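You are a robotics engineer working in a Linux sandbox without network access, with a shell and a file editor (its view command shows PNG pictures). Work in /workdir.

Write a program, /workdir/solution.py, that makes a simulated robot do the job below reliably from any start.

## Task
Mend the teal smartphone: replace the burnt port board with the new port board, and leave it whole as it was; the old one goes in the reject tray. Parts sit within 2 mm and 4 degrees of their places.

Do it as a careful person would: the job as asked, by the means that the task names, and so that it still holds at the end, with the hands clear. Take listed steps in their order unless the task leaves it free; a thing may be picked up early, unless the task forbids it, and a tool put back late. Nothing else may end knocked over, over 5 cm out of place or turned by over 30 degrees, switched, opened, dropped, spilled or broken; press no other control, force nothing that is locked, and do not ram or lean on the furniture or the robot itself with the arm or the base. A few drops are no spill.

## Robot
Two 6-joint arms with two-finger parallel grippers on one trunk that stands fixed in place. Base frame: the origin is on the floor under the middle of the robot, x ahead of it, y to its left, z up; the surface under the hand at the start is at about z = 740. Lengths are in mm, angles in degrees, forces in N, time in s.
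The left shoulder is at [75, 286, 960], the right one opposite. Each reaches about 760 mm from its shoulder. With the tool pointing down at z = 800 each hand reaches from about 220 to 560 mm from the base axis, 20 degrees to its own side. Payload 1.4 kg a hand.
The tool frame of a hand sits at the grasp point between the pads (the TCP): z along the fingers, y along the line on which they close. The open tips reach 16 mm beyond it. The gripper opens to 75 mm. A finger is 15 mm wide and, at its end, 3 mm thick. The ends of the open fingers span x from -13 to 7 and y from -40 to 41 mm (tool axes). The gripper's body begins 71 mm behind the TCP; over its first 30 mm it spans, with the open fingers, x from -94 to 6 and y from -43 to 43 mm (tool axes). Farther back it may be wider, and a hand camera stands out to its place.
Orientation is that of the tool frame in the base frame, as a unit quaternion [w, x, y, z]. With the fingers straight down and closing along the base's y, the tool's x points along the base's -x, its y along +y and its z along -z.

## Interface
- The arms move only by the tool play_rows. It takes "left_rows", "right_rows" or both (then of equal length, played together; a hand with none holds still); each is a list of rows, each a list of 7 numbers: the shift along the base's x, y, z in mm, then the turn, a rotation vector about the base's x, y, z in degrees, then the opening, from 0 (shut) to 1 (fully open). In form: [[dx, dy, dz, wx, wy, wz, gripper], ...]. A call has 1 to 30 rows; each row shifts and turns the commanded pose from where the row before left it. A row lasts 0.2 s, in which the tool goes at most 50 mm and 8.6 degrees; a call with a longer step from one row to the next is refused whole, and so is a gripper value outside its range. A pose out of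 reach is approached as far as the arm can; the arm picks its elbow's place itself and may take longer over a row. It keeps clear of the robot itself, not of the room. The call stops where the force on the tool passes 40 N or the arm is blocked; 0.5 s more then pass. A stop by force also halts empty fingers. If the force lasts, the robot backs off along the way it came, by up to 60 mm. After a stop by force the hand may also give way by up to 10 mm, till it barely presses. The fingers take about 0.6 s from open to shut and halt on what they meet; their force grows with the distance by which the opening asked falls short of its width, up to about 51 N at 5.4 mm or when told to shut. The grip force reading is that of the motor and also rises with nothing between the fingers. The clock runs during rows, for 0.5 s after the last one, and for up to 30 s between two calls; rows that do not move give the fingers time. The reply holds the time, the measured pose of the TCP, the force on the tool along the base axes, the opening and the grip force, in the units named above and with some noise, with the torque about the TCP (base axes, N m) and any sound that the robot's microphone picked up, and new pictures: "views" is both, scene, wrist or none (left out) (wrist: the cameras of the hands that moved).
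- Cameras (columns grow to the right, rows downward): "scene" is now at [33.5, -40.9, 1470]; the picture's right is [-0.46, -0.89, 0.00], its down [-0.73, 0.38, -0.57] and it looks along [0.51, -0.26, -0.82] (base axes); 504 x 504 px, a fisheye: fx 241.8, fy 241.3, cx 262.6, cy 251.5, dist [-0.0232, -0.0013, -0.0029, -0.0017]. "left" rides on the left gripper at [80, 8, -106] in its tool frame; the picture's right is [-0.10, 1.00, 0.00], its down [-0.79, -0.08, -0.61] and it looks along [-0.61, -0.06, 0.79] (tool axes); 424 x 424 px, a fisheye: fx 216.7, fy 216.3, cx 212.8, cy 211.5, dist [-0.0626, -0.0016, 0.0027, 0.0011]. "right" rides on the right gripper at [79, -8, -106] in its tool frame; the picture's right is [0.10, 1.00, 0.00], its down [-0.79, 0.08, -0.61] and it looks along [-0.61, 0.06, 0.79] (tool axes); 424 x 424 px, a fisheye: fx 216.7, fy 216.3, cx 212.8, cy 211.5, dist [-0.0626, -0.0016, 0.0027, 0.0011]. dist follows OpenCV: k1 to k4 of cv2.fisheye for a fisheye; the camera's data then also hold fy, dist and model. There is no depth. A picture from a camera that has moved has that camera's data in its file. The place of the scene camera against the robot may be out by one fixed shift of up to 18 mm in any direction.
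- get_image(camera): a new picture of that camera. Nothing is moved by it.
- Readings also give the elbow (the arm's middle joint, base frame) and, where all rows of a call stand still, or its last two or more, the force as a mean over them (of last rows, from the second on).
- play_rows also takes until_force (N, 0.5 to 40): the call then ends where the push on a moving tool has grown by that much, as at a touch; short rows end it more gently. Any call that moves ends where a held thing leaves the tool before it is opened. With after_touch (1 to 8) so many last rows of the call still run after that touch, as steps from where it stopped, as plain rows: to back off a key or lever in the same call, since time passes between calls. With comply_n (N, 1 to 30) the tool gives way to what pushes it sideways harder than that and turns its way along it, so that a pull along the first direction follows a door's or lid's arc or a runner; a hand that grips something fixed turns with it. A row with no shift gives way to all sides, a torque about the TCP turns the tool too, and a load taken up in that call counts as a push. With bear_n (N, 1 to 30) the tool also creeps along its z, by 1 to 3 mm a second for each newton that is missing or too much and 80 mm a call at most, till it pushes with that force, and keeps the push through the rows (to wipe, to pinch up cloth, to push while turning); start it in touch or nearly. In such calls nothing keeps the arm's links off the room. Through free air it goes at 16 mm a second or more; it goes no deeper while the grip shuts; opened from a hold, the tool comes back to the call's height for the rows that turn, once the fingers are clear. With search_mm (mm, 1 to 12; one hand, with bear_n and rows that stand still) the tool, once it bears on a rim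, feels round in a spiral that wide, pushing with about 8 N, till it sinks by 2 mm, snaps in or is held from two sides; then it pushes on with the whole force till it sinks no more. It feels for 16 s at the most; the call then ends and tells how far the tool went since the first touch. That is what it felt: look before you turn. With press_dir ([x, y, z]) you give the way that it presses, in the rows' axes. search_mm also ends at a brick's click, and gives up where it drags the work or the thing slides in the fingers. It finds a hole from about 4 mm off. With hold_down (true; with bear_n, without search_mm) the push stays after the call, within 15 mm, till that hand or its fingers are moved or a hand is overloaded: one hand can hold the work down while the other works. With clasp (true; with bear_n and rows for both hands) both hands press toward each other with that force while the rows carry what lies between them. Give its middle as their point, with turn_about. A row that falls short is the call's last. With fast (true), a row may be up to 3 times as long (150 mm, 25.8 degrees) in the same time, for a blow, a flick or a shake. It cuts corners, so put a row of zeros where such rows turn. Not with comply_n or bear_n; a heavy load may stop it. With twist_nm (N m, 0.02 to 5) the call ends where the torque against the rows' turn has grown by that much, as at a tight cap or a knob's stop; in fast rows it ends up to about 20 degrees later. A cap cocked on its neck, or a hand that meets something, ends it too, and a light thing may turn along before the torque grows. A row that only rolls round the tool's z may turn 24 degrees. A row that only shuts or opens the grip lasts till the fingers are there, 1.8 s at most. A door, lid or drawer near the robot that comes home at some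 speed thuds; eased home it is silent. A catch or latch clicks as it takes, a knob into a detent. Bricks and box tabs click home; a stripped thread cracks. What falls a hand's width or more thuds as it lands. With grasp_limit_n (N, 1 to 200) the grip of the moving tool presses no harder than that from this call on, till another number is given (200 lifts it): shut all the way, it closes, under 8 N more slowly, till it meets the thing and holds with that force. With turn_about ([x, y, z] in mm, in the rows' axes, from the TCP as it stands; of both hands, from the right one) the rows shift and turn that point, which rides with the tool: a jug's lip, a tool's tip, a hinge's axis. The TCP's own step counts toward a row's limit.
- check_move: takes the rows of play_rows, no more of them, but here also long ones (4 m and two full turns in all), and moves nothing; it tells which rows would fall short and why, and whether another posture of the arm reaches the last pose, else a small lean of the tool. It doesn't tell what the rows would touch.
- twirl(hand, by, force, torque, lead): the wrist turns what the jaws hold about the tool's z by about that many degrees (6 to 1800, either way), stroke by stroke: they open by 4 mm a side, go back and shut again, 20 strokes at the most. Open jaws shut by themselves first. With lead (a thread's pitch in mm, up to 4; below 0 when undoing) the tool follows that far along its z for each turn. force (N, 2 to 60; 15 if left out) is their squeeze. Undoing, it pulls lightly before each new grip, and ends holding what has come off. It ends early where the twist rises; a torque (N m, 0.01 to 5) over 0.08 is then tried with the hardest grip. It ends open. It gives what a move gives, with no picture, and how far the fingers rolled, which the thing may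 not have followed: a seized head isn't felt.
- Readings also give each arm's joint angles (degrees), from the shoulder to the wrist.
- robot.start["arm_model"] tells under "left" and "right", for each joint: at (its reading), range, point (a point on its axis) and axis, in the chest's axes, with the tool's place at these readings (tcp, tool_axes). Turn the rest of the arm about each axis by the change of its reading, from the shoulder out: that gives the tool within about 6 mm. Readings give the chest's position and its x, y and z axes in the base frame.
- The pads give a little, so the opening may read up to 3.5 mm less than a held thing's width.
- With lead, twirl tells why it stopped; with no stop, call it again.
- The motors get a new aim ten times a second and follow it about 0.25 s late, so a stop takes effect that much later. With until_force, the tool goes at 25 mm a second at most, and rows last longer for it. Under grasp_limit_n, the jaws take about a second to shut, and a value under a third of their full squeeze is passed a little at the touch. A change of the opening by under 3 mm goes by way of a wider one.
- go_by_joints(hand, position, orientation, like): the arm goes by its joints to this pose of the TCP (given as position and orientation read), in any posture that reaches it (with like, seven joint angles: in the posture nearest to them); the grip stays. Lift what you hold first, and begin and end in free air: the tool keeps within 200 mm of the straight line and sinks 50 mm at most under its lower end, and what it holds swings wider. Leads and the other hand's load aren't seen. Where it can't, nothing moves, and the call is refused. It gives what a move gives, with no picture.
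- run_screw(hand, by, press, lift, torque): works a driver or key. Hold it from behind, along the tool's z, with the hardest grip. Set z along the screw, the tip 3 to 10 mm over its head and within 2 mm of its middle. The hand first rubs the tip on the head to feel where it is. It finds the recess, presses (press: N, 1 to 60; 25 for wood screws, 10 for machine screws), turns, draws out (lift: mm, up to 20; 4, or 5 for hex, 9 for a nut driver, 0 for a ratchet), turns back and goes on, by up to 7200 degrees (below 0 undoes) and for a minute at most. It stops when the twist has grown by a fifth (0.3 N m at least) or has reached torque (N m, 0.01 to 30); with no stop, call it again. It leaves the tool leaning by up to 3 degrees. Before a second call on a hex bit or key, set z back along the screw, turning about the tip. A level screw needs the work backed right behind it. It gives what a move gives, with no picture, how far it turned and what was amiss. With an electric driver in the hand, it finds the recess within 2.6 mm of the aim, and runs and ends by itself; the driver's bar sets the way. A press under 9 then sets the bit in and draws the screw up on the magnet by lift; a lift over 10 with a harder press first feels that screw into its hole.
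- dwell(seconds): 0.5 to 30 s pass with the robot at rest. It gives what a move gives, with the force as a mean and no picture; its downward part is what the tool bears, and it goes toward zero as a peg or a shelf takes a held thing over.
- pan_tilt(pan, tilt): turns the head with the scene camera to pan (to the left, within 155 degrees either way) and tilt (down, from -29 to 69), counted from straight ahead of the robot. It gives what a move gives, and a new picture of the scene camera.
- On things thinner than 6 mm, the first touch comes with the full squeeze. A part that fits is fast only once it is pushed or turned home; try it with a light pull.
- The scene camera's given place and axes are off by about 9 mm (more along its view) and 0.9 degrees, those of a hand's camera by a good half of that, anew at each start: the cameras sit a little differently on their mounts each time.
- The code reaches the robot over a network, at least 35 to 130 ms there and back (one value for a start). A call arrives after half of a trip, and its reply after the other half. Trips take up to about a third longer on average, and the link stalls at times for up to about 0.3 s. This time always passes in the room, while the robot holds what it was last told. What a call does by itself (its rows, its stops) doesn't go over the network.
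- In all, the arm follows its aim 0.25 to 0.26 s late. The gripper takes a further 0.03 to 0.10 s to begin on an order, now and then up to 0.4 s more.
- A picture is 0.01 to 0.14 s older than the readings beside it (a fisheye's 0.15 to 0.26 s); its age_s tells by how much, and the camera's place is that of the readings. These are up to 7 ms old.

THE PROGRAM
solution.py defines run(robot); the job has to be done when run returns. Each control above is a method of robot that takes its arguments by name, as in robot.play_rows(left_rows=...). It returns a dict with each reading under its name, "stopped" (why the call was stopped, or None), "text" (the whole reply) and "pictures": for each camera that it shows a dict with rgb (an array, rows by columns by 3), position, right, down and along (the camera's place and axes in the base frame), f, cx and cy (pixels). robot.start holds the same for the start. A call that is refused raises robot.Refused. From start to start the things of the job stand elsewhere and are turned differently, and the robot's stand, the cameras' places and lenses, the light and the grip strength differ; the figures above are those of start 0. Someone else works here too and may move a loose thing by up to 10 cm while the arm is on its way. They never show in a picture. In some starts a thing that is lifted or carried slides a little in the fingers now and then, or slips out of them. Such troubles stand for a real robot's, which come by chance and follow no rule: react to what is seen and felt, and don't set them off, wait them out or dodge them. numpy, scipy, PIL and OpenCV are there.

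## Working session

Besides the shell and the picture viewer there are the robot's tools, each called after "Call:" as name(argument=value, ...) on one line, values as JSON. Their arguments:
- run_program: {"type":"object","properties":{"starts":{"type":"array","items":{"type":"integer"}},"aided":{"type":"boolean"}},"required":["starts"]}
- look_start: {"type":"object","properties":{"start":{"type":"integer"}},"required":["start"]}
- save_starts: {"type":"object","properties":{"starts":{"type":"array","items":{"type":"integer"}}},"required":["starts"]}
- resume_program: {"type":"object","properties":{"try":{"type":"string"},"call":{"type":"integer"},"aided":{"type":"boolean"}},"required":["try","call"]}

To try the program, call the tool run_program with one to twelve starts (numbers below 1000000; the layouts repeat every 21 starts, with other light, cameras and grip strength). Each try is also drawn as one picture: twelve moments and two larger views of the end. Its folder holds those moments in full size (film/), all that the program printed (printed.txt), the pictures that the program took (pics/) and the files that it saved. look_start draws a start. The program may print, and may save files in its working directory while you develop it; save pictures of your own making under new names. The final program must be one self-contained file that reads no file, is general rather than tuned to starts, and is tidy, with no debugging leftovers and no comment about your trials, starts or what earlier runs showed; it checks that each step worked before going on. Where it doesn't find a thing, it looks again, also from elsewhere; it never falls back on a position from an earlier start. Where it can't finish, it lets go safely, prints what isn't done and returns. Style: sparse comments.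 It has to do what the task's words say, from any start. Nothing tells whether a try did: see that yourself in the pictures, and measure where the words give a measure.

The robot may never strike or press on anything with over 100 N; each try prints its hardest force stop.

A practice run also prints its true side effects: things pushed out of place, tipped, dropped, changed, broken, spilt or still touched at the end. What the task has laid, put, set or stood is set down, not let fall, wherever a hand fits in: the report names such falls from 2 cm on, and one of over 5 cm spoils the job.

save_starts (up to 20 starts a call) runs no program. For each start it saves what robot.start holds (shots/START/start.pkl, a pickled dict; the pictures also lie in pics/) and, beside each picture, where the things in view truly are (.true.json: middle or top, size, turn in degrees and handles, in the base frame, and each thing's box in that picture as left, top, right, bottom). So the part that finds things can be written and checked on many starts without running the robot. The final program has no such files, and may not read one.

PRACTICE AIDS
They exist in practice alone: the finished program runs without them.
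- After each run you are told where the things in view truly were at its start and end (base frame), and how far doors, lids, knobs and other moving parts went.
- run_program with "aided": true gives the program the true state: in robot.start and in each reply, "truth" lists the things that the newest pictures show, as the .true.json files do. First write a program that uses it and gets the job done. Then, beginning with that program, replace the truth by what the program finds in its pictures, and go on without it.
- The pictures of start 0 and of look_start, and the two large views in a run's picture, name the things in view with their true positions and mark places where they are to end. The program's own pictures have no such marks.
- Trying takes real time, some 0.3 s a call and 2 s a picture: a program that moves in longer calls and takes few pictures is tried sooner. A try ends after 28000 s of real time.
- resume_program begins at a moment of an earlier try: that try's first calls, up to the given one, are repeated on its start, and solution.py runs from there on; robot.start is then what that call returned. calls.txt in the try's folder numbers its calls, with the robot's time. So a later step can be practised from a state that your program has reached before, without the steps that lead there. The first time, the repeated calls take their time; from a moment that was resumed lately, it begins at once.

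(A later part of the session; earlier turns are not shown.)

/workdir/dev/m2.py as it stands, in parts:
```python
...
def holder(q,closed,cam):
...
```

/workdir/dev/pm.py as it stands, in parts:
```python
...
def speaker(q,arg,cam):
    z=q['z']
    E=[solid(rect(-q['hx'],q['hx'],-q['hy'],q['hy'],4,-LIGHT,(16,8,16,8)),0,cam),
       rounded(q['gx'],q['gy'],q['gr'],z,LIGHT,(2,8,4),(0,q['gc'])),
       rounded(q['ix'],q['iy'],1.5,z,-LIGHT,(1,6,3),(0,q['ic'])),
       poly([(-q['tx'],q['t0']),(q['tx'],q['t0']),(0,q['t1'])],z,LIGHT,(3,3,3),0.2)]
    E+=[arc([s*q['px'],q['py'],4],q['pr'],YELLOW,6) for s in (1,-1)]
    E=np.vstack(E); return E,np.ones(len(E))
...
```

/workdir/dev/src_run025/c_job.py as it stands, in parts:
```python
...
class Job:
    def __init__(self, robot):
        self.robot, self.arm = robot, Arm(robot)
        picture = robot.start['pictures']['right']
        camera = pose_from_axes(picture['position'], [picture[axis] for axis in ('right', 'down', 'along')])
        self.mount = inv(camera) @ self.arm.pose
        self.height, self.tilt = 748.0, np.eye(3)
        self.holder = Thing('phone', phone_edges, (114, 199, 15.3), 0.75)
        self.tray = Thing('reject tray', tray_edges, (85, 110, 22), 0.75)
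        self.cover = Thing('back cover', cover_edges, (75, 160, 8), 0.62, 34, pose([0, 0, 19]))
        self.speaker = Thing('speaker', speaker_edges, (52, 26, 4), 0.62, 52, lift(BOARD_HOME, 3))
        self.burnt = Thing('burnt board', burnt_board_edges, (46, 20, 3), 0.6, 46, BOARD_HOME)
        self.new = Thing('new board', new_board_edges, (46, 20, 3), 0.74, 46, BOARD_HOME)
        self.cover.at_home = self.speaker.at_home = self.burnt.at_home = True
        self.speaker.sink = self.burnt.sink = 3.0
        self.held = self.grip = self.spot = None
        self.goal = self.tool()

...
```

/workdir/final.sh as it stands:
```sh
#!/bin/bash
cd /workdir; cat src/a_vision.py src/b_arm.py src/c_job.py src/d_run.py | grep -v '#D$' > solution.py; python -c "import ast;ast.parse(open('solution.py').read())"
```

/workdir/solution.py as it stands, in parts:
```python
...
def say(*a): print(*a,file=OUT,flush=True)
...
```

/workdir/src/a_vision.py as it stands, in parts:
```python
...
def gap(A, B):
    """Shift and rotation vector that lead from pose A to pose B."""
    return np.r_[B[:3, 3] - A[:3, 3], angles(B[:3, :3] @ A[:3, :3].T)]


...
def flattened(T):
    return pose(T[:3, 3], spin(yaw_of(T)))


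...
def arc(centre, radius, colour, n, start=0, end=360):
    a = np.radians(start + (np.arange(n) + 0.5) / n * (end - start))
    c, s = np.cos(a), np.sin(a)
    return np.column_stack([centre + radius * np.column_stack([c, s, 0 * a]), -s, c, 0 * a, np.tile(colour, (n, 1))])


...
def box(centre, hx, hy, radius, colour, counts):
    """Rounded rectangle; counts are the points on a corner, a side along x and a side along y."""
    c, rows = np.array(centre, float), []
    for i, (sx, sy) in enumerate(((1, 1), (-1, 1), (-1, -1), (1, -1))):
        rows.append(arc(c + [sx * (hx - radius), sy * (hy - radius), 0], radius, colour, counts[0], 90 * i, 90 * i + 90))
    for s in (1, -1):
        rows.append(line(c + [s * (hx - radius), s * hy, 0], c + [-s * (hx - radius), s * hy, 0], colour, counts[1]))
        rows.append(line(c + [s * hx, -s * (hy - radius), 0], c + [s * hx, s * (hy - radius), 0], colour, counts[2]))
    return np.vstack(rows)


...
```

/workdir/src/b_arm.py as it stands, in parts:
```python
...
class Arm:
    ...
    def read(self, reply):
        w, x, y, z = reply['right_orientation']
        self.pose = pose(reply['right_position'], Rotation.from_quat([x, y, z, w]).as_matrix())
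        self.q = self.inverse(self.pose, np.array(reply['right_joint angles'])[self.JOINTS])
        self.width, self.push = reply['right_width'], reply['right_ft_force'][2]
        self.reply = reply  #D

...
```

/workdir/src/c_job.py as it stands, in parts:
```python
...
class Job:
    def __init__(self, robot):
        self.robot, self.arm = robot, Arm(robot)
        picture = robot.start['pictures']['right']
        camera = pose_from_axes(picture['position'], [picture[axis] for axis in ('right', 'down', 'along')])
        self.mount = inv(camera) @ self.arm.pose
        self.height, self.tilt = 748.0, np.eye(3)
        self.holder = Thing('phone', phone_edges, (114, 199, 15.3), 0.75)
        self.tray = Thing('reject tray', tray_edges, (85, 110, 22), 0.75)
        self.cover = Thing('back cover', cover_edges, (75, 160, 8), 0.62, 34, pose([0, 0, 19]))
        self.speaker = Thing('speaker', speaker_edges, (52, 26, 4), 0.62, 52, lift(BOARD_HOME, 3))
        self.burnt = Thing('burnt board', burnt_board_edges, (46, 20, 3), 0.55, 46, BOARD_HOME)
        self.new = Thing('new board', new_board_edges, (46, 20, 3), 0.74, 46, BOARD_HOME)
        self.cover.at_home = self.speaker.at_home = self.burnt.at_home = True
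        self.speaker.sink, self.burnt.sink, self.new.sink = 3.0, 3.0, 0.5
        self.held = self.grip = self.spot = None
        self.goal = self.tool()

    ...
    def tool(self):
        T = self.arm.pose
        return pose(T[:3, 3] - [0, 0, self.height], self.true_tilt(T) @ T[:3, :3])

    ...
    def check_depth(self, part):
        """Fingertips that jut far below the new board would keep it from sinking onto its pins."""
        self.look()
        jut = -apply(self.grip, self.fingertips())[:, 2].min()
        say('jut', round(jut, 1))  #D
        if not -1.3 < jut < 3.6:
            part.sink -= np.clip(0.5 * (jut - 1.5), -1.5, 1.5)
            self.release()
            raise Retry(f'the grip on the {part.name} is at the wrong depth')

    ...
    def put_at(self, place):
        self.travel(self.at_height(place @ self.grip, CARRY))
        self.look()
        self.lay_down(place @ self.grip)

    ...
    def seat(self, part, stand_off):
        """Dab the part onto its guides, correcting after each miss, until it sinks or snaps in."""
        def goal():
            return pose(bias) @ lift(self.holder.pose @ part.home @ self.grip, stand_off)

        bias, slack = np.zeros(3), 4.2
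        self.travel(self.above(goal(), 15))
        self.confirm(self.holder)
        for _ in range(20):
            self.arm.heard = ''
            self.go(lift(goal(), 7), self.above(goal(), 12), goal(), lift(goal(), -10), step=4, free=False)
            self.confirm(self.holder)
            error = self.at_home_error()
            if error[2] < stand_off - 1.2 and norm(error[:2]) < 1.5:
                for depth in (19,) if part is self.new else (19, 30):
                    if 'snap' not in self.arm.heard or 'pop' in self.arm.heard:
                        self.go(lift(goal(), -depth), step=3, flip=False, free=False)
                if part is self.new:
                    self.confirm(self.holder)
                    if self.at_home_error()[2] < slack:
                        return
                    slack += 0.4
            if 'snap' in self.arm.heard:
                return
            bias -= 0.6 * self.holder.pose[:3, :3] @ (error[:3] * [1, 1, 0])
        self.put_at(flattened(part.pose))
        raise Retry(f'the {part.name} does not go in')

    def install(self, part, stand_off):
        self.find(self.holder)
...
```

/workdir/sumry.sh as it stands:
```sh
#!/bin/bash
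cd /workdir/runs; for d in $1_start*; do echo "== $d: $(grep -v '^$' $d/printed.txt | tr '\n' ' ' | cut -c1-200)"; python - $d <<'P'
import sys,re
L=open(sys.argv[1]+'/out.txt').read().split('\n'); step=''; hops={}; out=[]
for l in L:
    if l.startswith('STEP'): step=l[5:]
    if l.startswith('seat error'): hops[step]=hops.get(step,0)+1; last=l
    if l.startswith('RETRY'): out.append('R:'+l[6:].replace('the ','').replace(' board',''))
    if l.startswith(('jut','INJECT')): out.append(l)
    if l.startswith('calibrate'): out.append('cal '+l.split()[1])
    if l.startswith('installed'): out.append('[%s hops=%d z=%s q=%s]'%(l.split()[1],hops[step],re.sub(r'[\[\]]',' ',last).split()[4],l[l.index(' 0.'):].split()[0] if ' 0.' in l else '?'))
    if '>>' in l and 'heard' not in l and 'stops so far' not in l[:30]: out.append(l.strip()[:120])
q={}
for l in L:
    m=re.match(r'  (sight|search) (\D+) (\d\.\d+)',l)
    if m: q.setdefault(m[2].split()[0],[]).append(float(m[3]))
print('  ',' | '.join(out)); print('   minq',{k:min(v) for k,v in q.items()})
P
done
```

```bash
cd /workdir && ./sumry.sh 031 | grep -v minq | cut -c1-330; sed -n '/STEP fit the new/,/STEP refit the sp/p' runs/031_start68/out.txt | grep 'seat error\|RETRY\|^jut' | cut -c11- | tr '\n' ' '; ./final.sh; cp solution.py dev/final_v3.py
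```

```text
== 031_start43: The phone is mended. 
   cal 0.87 | jut 2.3 | [new hops=4 z=2.4 q=0.72] | [speaker hops=2 z=1.3 q=0.83] | R:back cover is not where it was | [back hops=3 z=0.4 q=0.88]
== 031_start59: The phone is mended. 
   cal 0.88 | >> stopped in row 4 (right hand): the held thing left the tool; the commanded pose is now the measured one ['stopped in  | R:burnt left fingers | jut 0.3 | [new hops=5 z=1.3 q=0.85] | [speaker hops=1 z=0.2 q=0.91] | [back hops=1 z=-0.1 q=0.94]
== 031_start60: The phone is mended. 
   cal 0.91 | jut 2.1 | [new hops=5 z=1.7 q=0.79] | [speaker hops=2 z=-0.9 q=0.89] | [back hops=1 z=1. q=0.91]
== 031_start61: The phone is mended. 
   cal 0.93 | jut 2.3 | [new hops=6 z=2.6 q=0.79] | [speaker hops=1 z=0.1 q=0.87] | [back hops=1 z=-0.2 q=0.89]
== 031_start63: The phone is mended. 
   cal 0.87 | jut 3.8 | R:grip on new is at wrong depth | jut 0.8 | [new hops=2 z=1.6 q=0.84] | [speaker hops=1 z=0.5 q=0.85] | [back hops=3 z=-0.4 q=0.96]
== 031_start64: The phone is mended. 
   cal 0.91 | jut 5.0 | R:grip on new is at wrong depth | jut 0.9 | [new hops=7 z=0.6 q=0.79] | [speaker hops=3 z=-1.2 q=0.8] | [back hops=3 z=2.9 q=0.77]
== 031_start65: The phone is mended. 
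   cal 0.92 | R:something is in way of burnt | jut 3.2 | [new hops=6 z=3.3 q=0.79] | [speaker hops=2 z=-0.7 q=0.89] | [back hops=1 z=2.2 q=0.9]
== 031_start66: The phone is mended. 
   cal 0.89 | jut 1.4 | [new hops=7 z=0.1 q=0.79] | [speaker hops=2 z=0.5 q=0.92] | [back hops=1 z=0.7 q=0.95]
== 031_start67: The phone is mended. 
   cal 0.9 | jut 1.7 | [new hops=6 z=1.1 q=0.82] | R:speaker is not where it was | [speaker hops=3 z=0.3 q=0.86] | [back hops=1 z=0.2 q=0.87]
== 031_start68: The phone is mended. 
   cal 0.85 | jut 2.7 | R:new does not go in | jut 2.1 | [new hops=28 z=4.4 q=0.79] | [speaker hops=3 z=-0.1 q=0.86] | [back hops=2 z=-0. q=0.96]
== 031_start69: The phone is mended. 
   cal 0.89 | R:something is in way of burnt | jut 2.1 | [new hops=5 z=2.1 q=0.81] | R:speaker is not where it was | [speaker hops=2 z=-0.4 q=0.86] | [back hops=2 z=0.9 q=0.93]
== 031_start70: The phone is mended. 
   cal 0.92 | jut 3.7 | R:grip on new is at wrong depth | jut 1.2 | [new hops=5 z=1.2 q=0.92] | [speaker hops=2 z=0.3 q=0.88] | [back hops=1 z=0.9 q=0.94]
  [ 3.   0.1  6.8  0.  -0.4 -0.4]  [-0.5  1.8  6.9  0.2 -0.7  0. ]  [ 0.5  2.3  6.6  0.8 -0.1  0.5]  [-1.1 -0.2  6.8  0.5  0.1  0.1]  [ 0.1  0.5  7.1  0.4 -0.7 -0.3]  [ 0.3 -0.6  5.6  0.1 -0.3  0.1]  [ 1.2  0.5  7.   0.2 -0.5  0.3]  [ 0.5  0.5  7.1  0.1 -0.4  0.2]  [ 0.5  0.1  7.1  0.1 -0.6 -0. ]  [-0.2 -0.6  5.9  0.2 -0.7  0.2]  [-0.2 -0.7  6.1 -0.1 -0.5  0.1]  [ 0.7  0.9  7.1  0.2 -0.5  0.1]  [-0.2 -0.7  5.9  0.2 -0.6  0.1]  [-0.3  0.5  7.   0.1 -0.6 -0.1]  [ 0.1 -0.4  5.6  0.1 -0.5  0.3]  [ 1.3  1.   7.   0.  -0.3  0.4]  [ 0.8  0.7  6.9  0.2 -0.3  0.1]  [-1.4 -1.   7.3  0.2 -0.5  0.2]  [ 0.7  0.5  7.   0.1 -0.3  0. ]  [-0.3 -0.6  6.   0.1 -0.6  0. ] new board does not go in   [ 2.  -0.   6.6  0.2 -0.  -0. ]  [-0.9  1.9  6.7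  0.3  0.   0.4]  [ 0.4  0.6  6.8 -0.  -0.7  0.4]  [ 0.3 -0.6  4.4 -0.3 -0.6  0.4]  [ 0.3 -0.6  4.4 -0.2 -0.5  0.4]  [ 1.2  0.8  6.8 -0.1 -0.7  0.4]  [-0.1 -0.5  4.4 -0.3 -1.   0.5]  [-0.1 -0.5  4.4 -0.2 -0.9  0.5] 
```

```bash
cd /workdir && grep -B8 -A16 'left the tool' runs/031_start59/out.txt | cut -c1-130; python - <<'P'
def sub(path, a, b):
    s=open(path).read(); assert s.count(a)==1, (path, a, s.count(a)); open(path,'w').write(s.replace(a,b))
A,B,C='src/a_vision.py','src/b_arm.py','src/c_job.py'
sub(C,"        self.speaker.sink, self.burnt.sink, self.new.sink = 3.0, 3.0, 0.5\n","        self.speaker.sink = self.burnt.sink = 3.0\n")
sub(C,"if not -1.3 < jut < 3.6:","if not -1.3 < jut < 3.4:")
sub(C,'''        self.put_at(flattened(part.pose))
''','''        self.put_at(flattened(part.pose))
        if part is self.new:
            part.sink -= 1
''')
P
```

```text
go [ 455. -152.   55.] [-1.4 -1.2 -1.8 -0.2  0.1 -0.2] -2.5 45.4 86.7
easiest 6.8 6.75
go [496. -12.  57.] [-0.6 -0.7  1.4 -0.3 -0.1  0.1] 0.0 45.4 89.8
look 15
  held burnt board 0.8 0.8 [-0.2  0.7 -0.8 -0.1  0.  -0. ]
  sight reject tray 0.97 [ 0.3  0.6 -2.1  0.4 -1.7  0.7] [490.9  -9.7  -0.3]
easiest 6.8 6.75
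go [499. -16.  40.] [ 2.5  1.3  2.9  0.  -0.6  0.1] 0.5 45.4 91.6
   >> stopped in row 4 (right hand): the held thing left the tool; the commanded pose is now the measured one ['stopped in row 4 (
go [497. -13.  29.] [ 2.2 -2.3 -0.5 -0.  -0.5  0.1] -0.2 37.3 93.4
RETRY the burnt board left the fingers
easiest 35.3 35.0
go [497. -13.  57.] [-0.3 -1.3 -0.  -0.3  0.1 -0.1] -1.4 56.2 96.6
go [480. -20. 102.] [ 0.4 -0.4 -1.8 -0.3 -0.1 -0.2] 0.6 56.2 99.6
look 16
  sight reject tray 0.99 [ 1.3 -0.7  0.9 -1.2 -0.3 -0.2] [492.2 -10.5   0.6]
olive 725
KEEP put the burnt board in the tray 99.6
STEP fit the new board
easiest 15.8 15.0
go [424. -21. 101.] [-0.7  1.5  1.1  0.3  0.3  0. ] 0.1 56.2 101.5
look 17
  search new board 0.96 [385.8 -51.8   9.5] 1.2
easiest 0.0 0
go [394. -63.  65.] [ 1.5  0.4  0.2  0.2  0.  -0.1] -0.7 60.2 103.4
```

View /workdir/runs/031_start59/film.png

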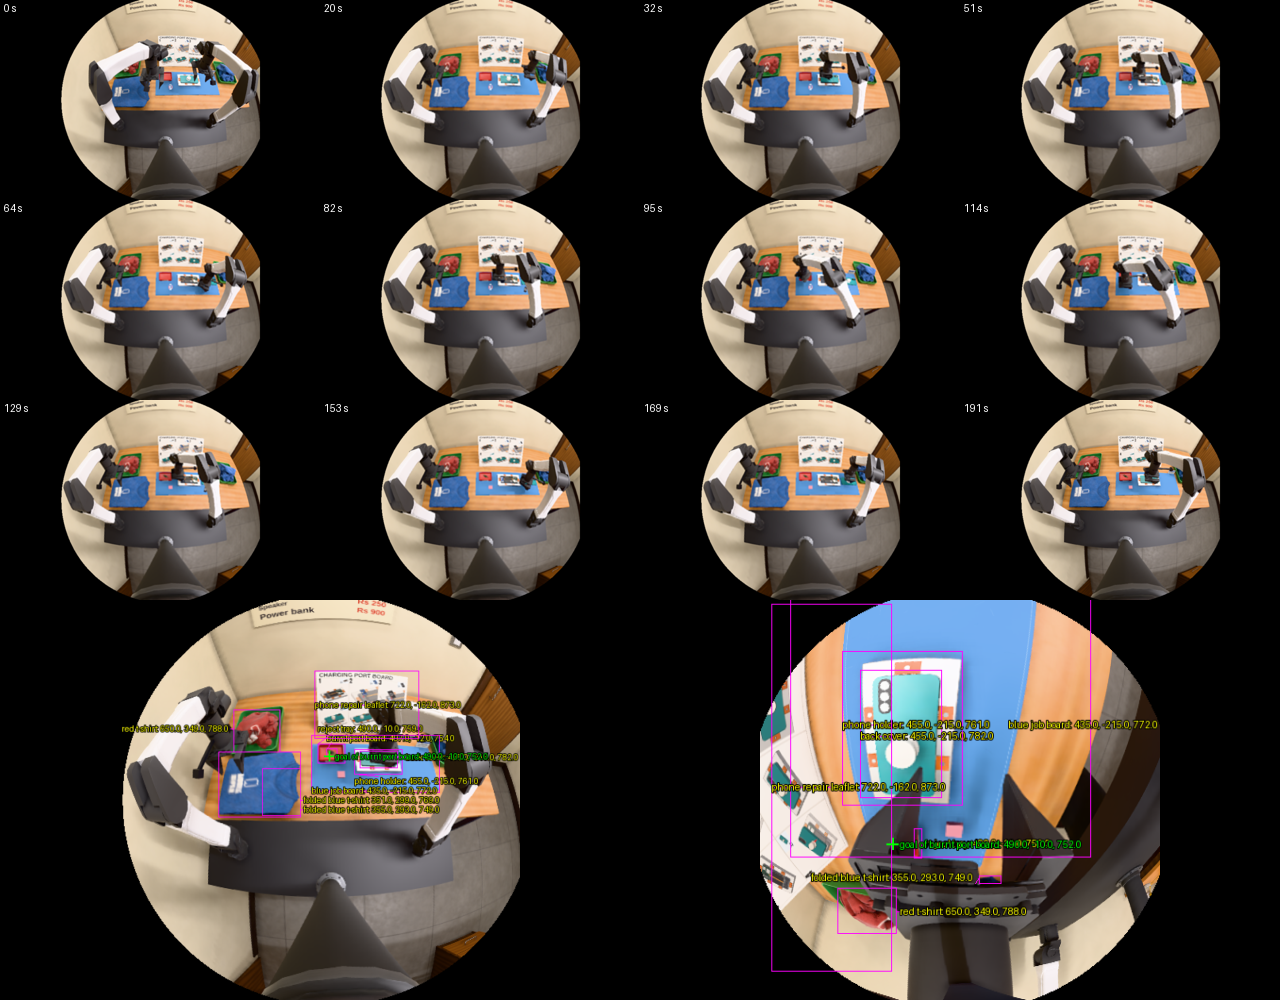

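```bash
cd /workdir && ./final.sh && wc solution.py && (python -m pyflakes solution.py 2>&1 | head); grep -n 'say(\|note(\|keep(\|shot(\|extra(\|dump(\|open(\|pickle\|#D\|dbg' solution.py; awk 'length>120{print FILENAME": "FNR": "length}' solution.py; grep -n '#' solution.py | cut -c1-150; sed -n '/def pick/,$p' solution.py
```

```text
  961  5481 43570 solution.py
python3.13: No module named pyflakes
solution.py: 103: 121
11:# ---------------------------------------------------------------- geometry
67:# ---------------------------------------------------------------- edge models
68:# An edge point is a row: place, direction (anticlockwise round its patch), and RGB
69:# weights under which the patch is brighter than its surroundings.
197:        self.enough = enough        # share of the edge points that must agree with a picture
198:        self.width = width          # between the fingers
199:        self.home = home            # pose in the holder's frame
200:        self.sink = 0.0             # how far below it the fingertips are sent
201:        self.misses = 0             # failed sightings; each lowers the bar, in case of glare
209:# ---------------------------------------------------------------- vision
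364:# ---------------------------------------------------------------- the arm
470:# ---------------------------------------------------------------- the job
471:# The room frame has the x and y of the readings, and z upward from the mat.
504:    # ---- moving
555:            # The wrist cannot turn all round, so a wide turn goes through the middle of its range.
575:    # ---- looking
706:                T = pose(T[:3, 3], spin(min(self.arm.bearing(T) - 15, 0)))      # spares the wrist's range
718:    # ---- handling
817:    # ---- steps
    def pick(self, part, *destinations):
        if self.held is part:
            return
        self.find(part)
        grip = self.choose_grip(part, [self.where(part), *destinations])
        self.reach_round(part, grip)
        if part is self.new:
            self.arm.ease()
            if gap(grip, inv(part.pose) @ self.tool())[2] > 2 - min(part.sink, 0):
                raise Retry(f'the fingers are too high for the {part.name}')
        self.arm.jaws(part.width - 8)
        if abs(self.arm.width - part.width) > 3:
            self.arm.jaws(part.width + 14)
            part.known = False
            raise Retry(f'the fingers missed the {part.name}')
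        self.grip = inv(self.where(part)) @ self.tool()
        if part is self.cover:
            closing = self.grip[:3, 1]
            self.grip[:3, 3] -= closing * ((self.grip[:3, 3] - [0, 8, 0]) @ closing)
        else:
            self.grip = pose(self.grip[:3, 3] * [0, 1, 1], grip[:3, :3])
        self.held, part.at_home, self.holder.edges = part, False, holder_edges
        if part is self.new:
            self.check_depth(part)
        self.go(lift(self.goal, 16), step=3, free=False)
        self.rise()

    def release(self):
        part, self.held = self.held, None
        part.pose = flattened(self.tool() @ inv(self.grip))
        self.arm.jaws(62 if part is self.cover else part.width + 10)

    def lay_down(self, goal):
        """Lower the held part until it rests, as it would with the tool at the goal, and let go."""
        self.go(self.above(goal, 18), step=6)
        self.go(self.above(goal, 7), step=4, flip=False)
        for depth in (4, 9):
            self.go(lift(goal, -depth), step=4, flip=False, free=False)
            if gap(goal, self.tool())[2] < 3 + depth / 3:
                self.release()
                return self.rise()
        raise Retry(f'something is in the way of the {self.held.name}')

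    def put_at(self, place):
        self.travel(self.at_height(place @ self.grip, CARRY))
        self.look()
        self.lay_down(place @ self.grip)

    # ---- steps

    def prepare(self):
        way = np.array([280, 300, 1000]) - self.robot.start['left_position']
        self.robot.play_rows(left_rows=[[*map(float, way / 10), 0, 0, 0, 1]] * 10)
        self.find_phone()
        for y in (-170, 0, -220):
            self.survey(apply(self.holder.pose, [0, y, 0]))
            if self.calibrate():
                break
        else:
            raise Unfinished('the fingers are not to be seen')
        self.find(self.holder)
        self.tray.pose = self.new.pose = self.holder.pose @ pose([-20, 170, 0])

    def set_aside(self, part, wishes):
        if part.at_home:
            self.spot = self.free_spot(part, wishes)
        self.pick(part, self.spot)
        self.put_at(self.spot)
        self.confirm(part)

    def in_tray(self):
        """A tool pose with the burnt board on the tray's floor and the fingers clear of its walls."""
        tray, board, options = self.tray.pose, apply(inv(self.grip), self.burnt.corners()), []
        fingers = np.vstack([finger_edges(self.burnt.width + 10)[:, :3], board])
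        inward = spin(self.arm.bearing(tray)) @ [0, -1, 0]
        for yaw in (90, 110, 130, 145, 60):
            for lean in range(0, 44, 4):
                T = self.at_height(pose(R=turn(inward * lean) @ upright(yaw)), tray[2, 3] + TRAY_FLOOR)
                points = apply(inv(tray) @ T, fingers)
                low = np.vstack([points[points[:, 2] < self.tray.size[2] + 3], points[-4:]])
                T = pose(tray[:3, :2] @ (low.min(0) + low.max(0))[:2] / -2) @ T
                options.append((lean + abs(yaw - 90) / 20, [T, lift(T, CARRY)], T))
        goal = self.easiest(options)
        if goal is None:
            raise Unfinished('the reject tray is out of reach')
        return goal

    def is_discarded(self):
        view = self.confirm(self.tray)
        return view.olive_area(view.room @ self.tray.pose, self.tray.size - 11) > 150

    def discard(self):
        self.find(self.tray)
        if not (self.burnt.at_home or self.held):
            self.survey(self.tray.pose[:3, 3])
            if self.is_discarded():
                return
        self.pick(self.burnt)
        self.travel(self.at_height(self.in_tray(), CARRY))
        self.confirm(self.tray)
        self.lay_down(self.in_tray())
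        if not self.is_discarded():
            self.burnt.known = False
            raise Retry('the burnt board is not in the tray')

    def at_home_error(self):
        error = gap(self.held.home, inv(self.holder.pose) @ self.tool() @ inv(self.grip))
        return error

    def seat(self, part, stand_off):
        """Dab the part onto its guides, correcting after each miss, until it sinks or snaps in."""
        def goal():
            return pose(bias) @ lift(self.holder.pose @ part.home @ self.grip, stand_off)

        bias, slack = np.zeros(3), 4.2
        self.travel(self.above(goal(), 15))
        self.confirm(self.holder)
        for _ in range(20):
            self.arm.heard = ''
            self.go(lift(goal(), 7), self.above(goal(), 12), goal(), lift(goal(), -10), step=4, free=False)
            self.confirm(self.holder)
            error = self.at_home_error()
            if error[2] < stand_off - 1.2 and norm(error[:2]) < 1.5:
                for depth in (19,) if part is self.new else (19, 30):
                    if 'snap' not in self.arm.heard or 'pop' in self.arm.heard:
                        self.go(lift(goal(), -depth), step=3, flip=False, free=False)
                if part is self.new:
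                    self.confirm(self.holder)
                    if self.at_home_error()[2] < slack:
                        return
                    slack += 0.4
            if 'snap' in self.arm.heard:
                return
            bias -= 0.6 * self.holder.pose[:3, :3] @ (error[:3] * [1, 1, 0])
        self.put_at(flattened(part.pose))
        if part is self.new:
            part.sink -= 1
        raise Retry(f'the {part.name} does not go in')

    def install(self, part, stand_off):
        self.find(self.holder)
        self.pick(part, self.holder.pose @ part.home)
        self.seat(part, stand_off)
        self.release()
        part.at_home = True
        self.rise()
        view = self.confirm(self.holder)
        home = view.room @ self.where(part)
        T, quality = match(view, part, home, 8, 8, (5, 5, 0.2, 0.2, 0.2, 5))
        error = gap(np.eye(4), inv(home) @ T)
        if quality < 0.6 * part.enough or norm(error[:2]) > 2 or abs(error[5]) > 4:
            part.at_home = part.known = False
            raise Retry(f'the {part.name} does not sit right')

    def persist(self, step, *arguments):
        for _ in range(12):
            try:
                return step(*arguments)
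            except Retry as trouble:
                reason = str(trouble)
        raise Unfinished(reason)

    def steps(self):
        aside = [(-88, -140), (-100, 20), (-70, 240), (0, -195), (0, 195)]
        return [('find the phone', self.prepare),
                ('take off the back cover', self.set_aside, self.cover, [(0, -195), (-60, -195), (0, 195)]),
                ('take out the speaker', self.set_aside, self.speaker, aside),
                ('put the burnt board in the tray', self.discard),
                ('fit the new board', self.install, self.new, 6.5),
                ('refit the speaker', self.install, self.speaker, 3.5),
                ('refit the back cover', self.install, self.cover, 5)]

    def withdraw(self):
        """Set down whatever is held and take the hand clear."""
        if self.held:
            self.arm.glide(self.reading(self.at_height(self.goal, -3)), step=4)
            self.release()
        back = pose(spin(self.arm.bearing(self.goal)) @ [-70, 0, 0])
        self.go(self.at_height(self.goal, 66), step=10)
        self.go(back @ self.at_height(self.goal, 110))


def run(robot):
    job = Job(robot)
    steps = job.steps()
    try:
        while steps:
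            job.persist(*steps[0][1:])
            steps.pop(0)
        print('The phone is mended.')
    except (Unfinished, robot.Refused) as trouble:
        print(f'Stopped: {trouble}. Not done: {", ".join(step[0] for step in steps)}.')
    job.withdraw()
```

```bash
cd /workdir && python - <<'P'
def sub(path, a, b):
    s=open(path).read(); assert s.count(a)==1, (path, a, s.count(a)); open(path,'w').write(s.replace(a,b))
A,B,C='src/a_vision.py','src/b_arm.py','src/c_job.py'
sub(A,'''        rows.append(arc(c + [sx * (hx - radius), sy * (hy - radius), 0], radius, colour, counts[0], 90 * i, 90 * i + 90))
''','''        corner = c + [sx * (hx - radius), sy * (hy - radius), 0]
        rows.append(arc(corner, radius, colour, counts[0], 90 * i, 90 * i + 90))
''')
sub(C,'''        error = gap(self.held.home, inv(self.holder.pose) @ self.tool() @ inv(self.grip))
        say('seat error', error)  #D
        return error
''','''        say('seat error', gap(self.held.home, inv(self.holder.pose) @ self.tool() @ inv(self.grip)))  #D
        return gap(self.held.home, inv(self.holder.pose) @ self.tool() @ inv(self.grip))
''')
P
./final.sh && python - <<'P'
import ast,re
s=open('/workdir/solution.py').read(); t=ast.parse(s)
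names=[n.name for n in ast.walk(t) if isinstance(n,(ast.FunctionDef,ast.ClassDef))]+[x.id for n in t.body if isinstance(n,ast.Assign) for x in n.targets]
print('unused:',[n for n in names if len(re.findall(r'\b'+n+r'\b',s))<2])
for f in ast.walk(t):
    if isinstance(f,ast.FunctionDef):
        st={n.id for n in ast.walk(f) if isinstance(n,ast.Name) and isinstance(n.ctx,ast.Store)}|{a.arg for a in f.args.args}
        ld={n.id for n in ast.walk(f) if isinstance(n,ast.Name) and isinstance(n.ctx,ast.Load)}
        if st-ld-{'_','self'}: print(f.name,st-ld-{'_','self'})
print(max(map(len,s.split('\n'))))
P
cp solution.py dev/final_v4.py
```

```text
unused: ['run']
holder_edges {'eye'}
120
```

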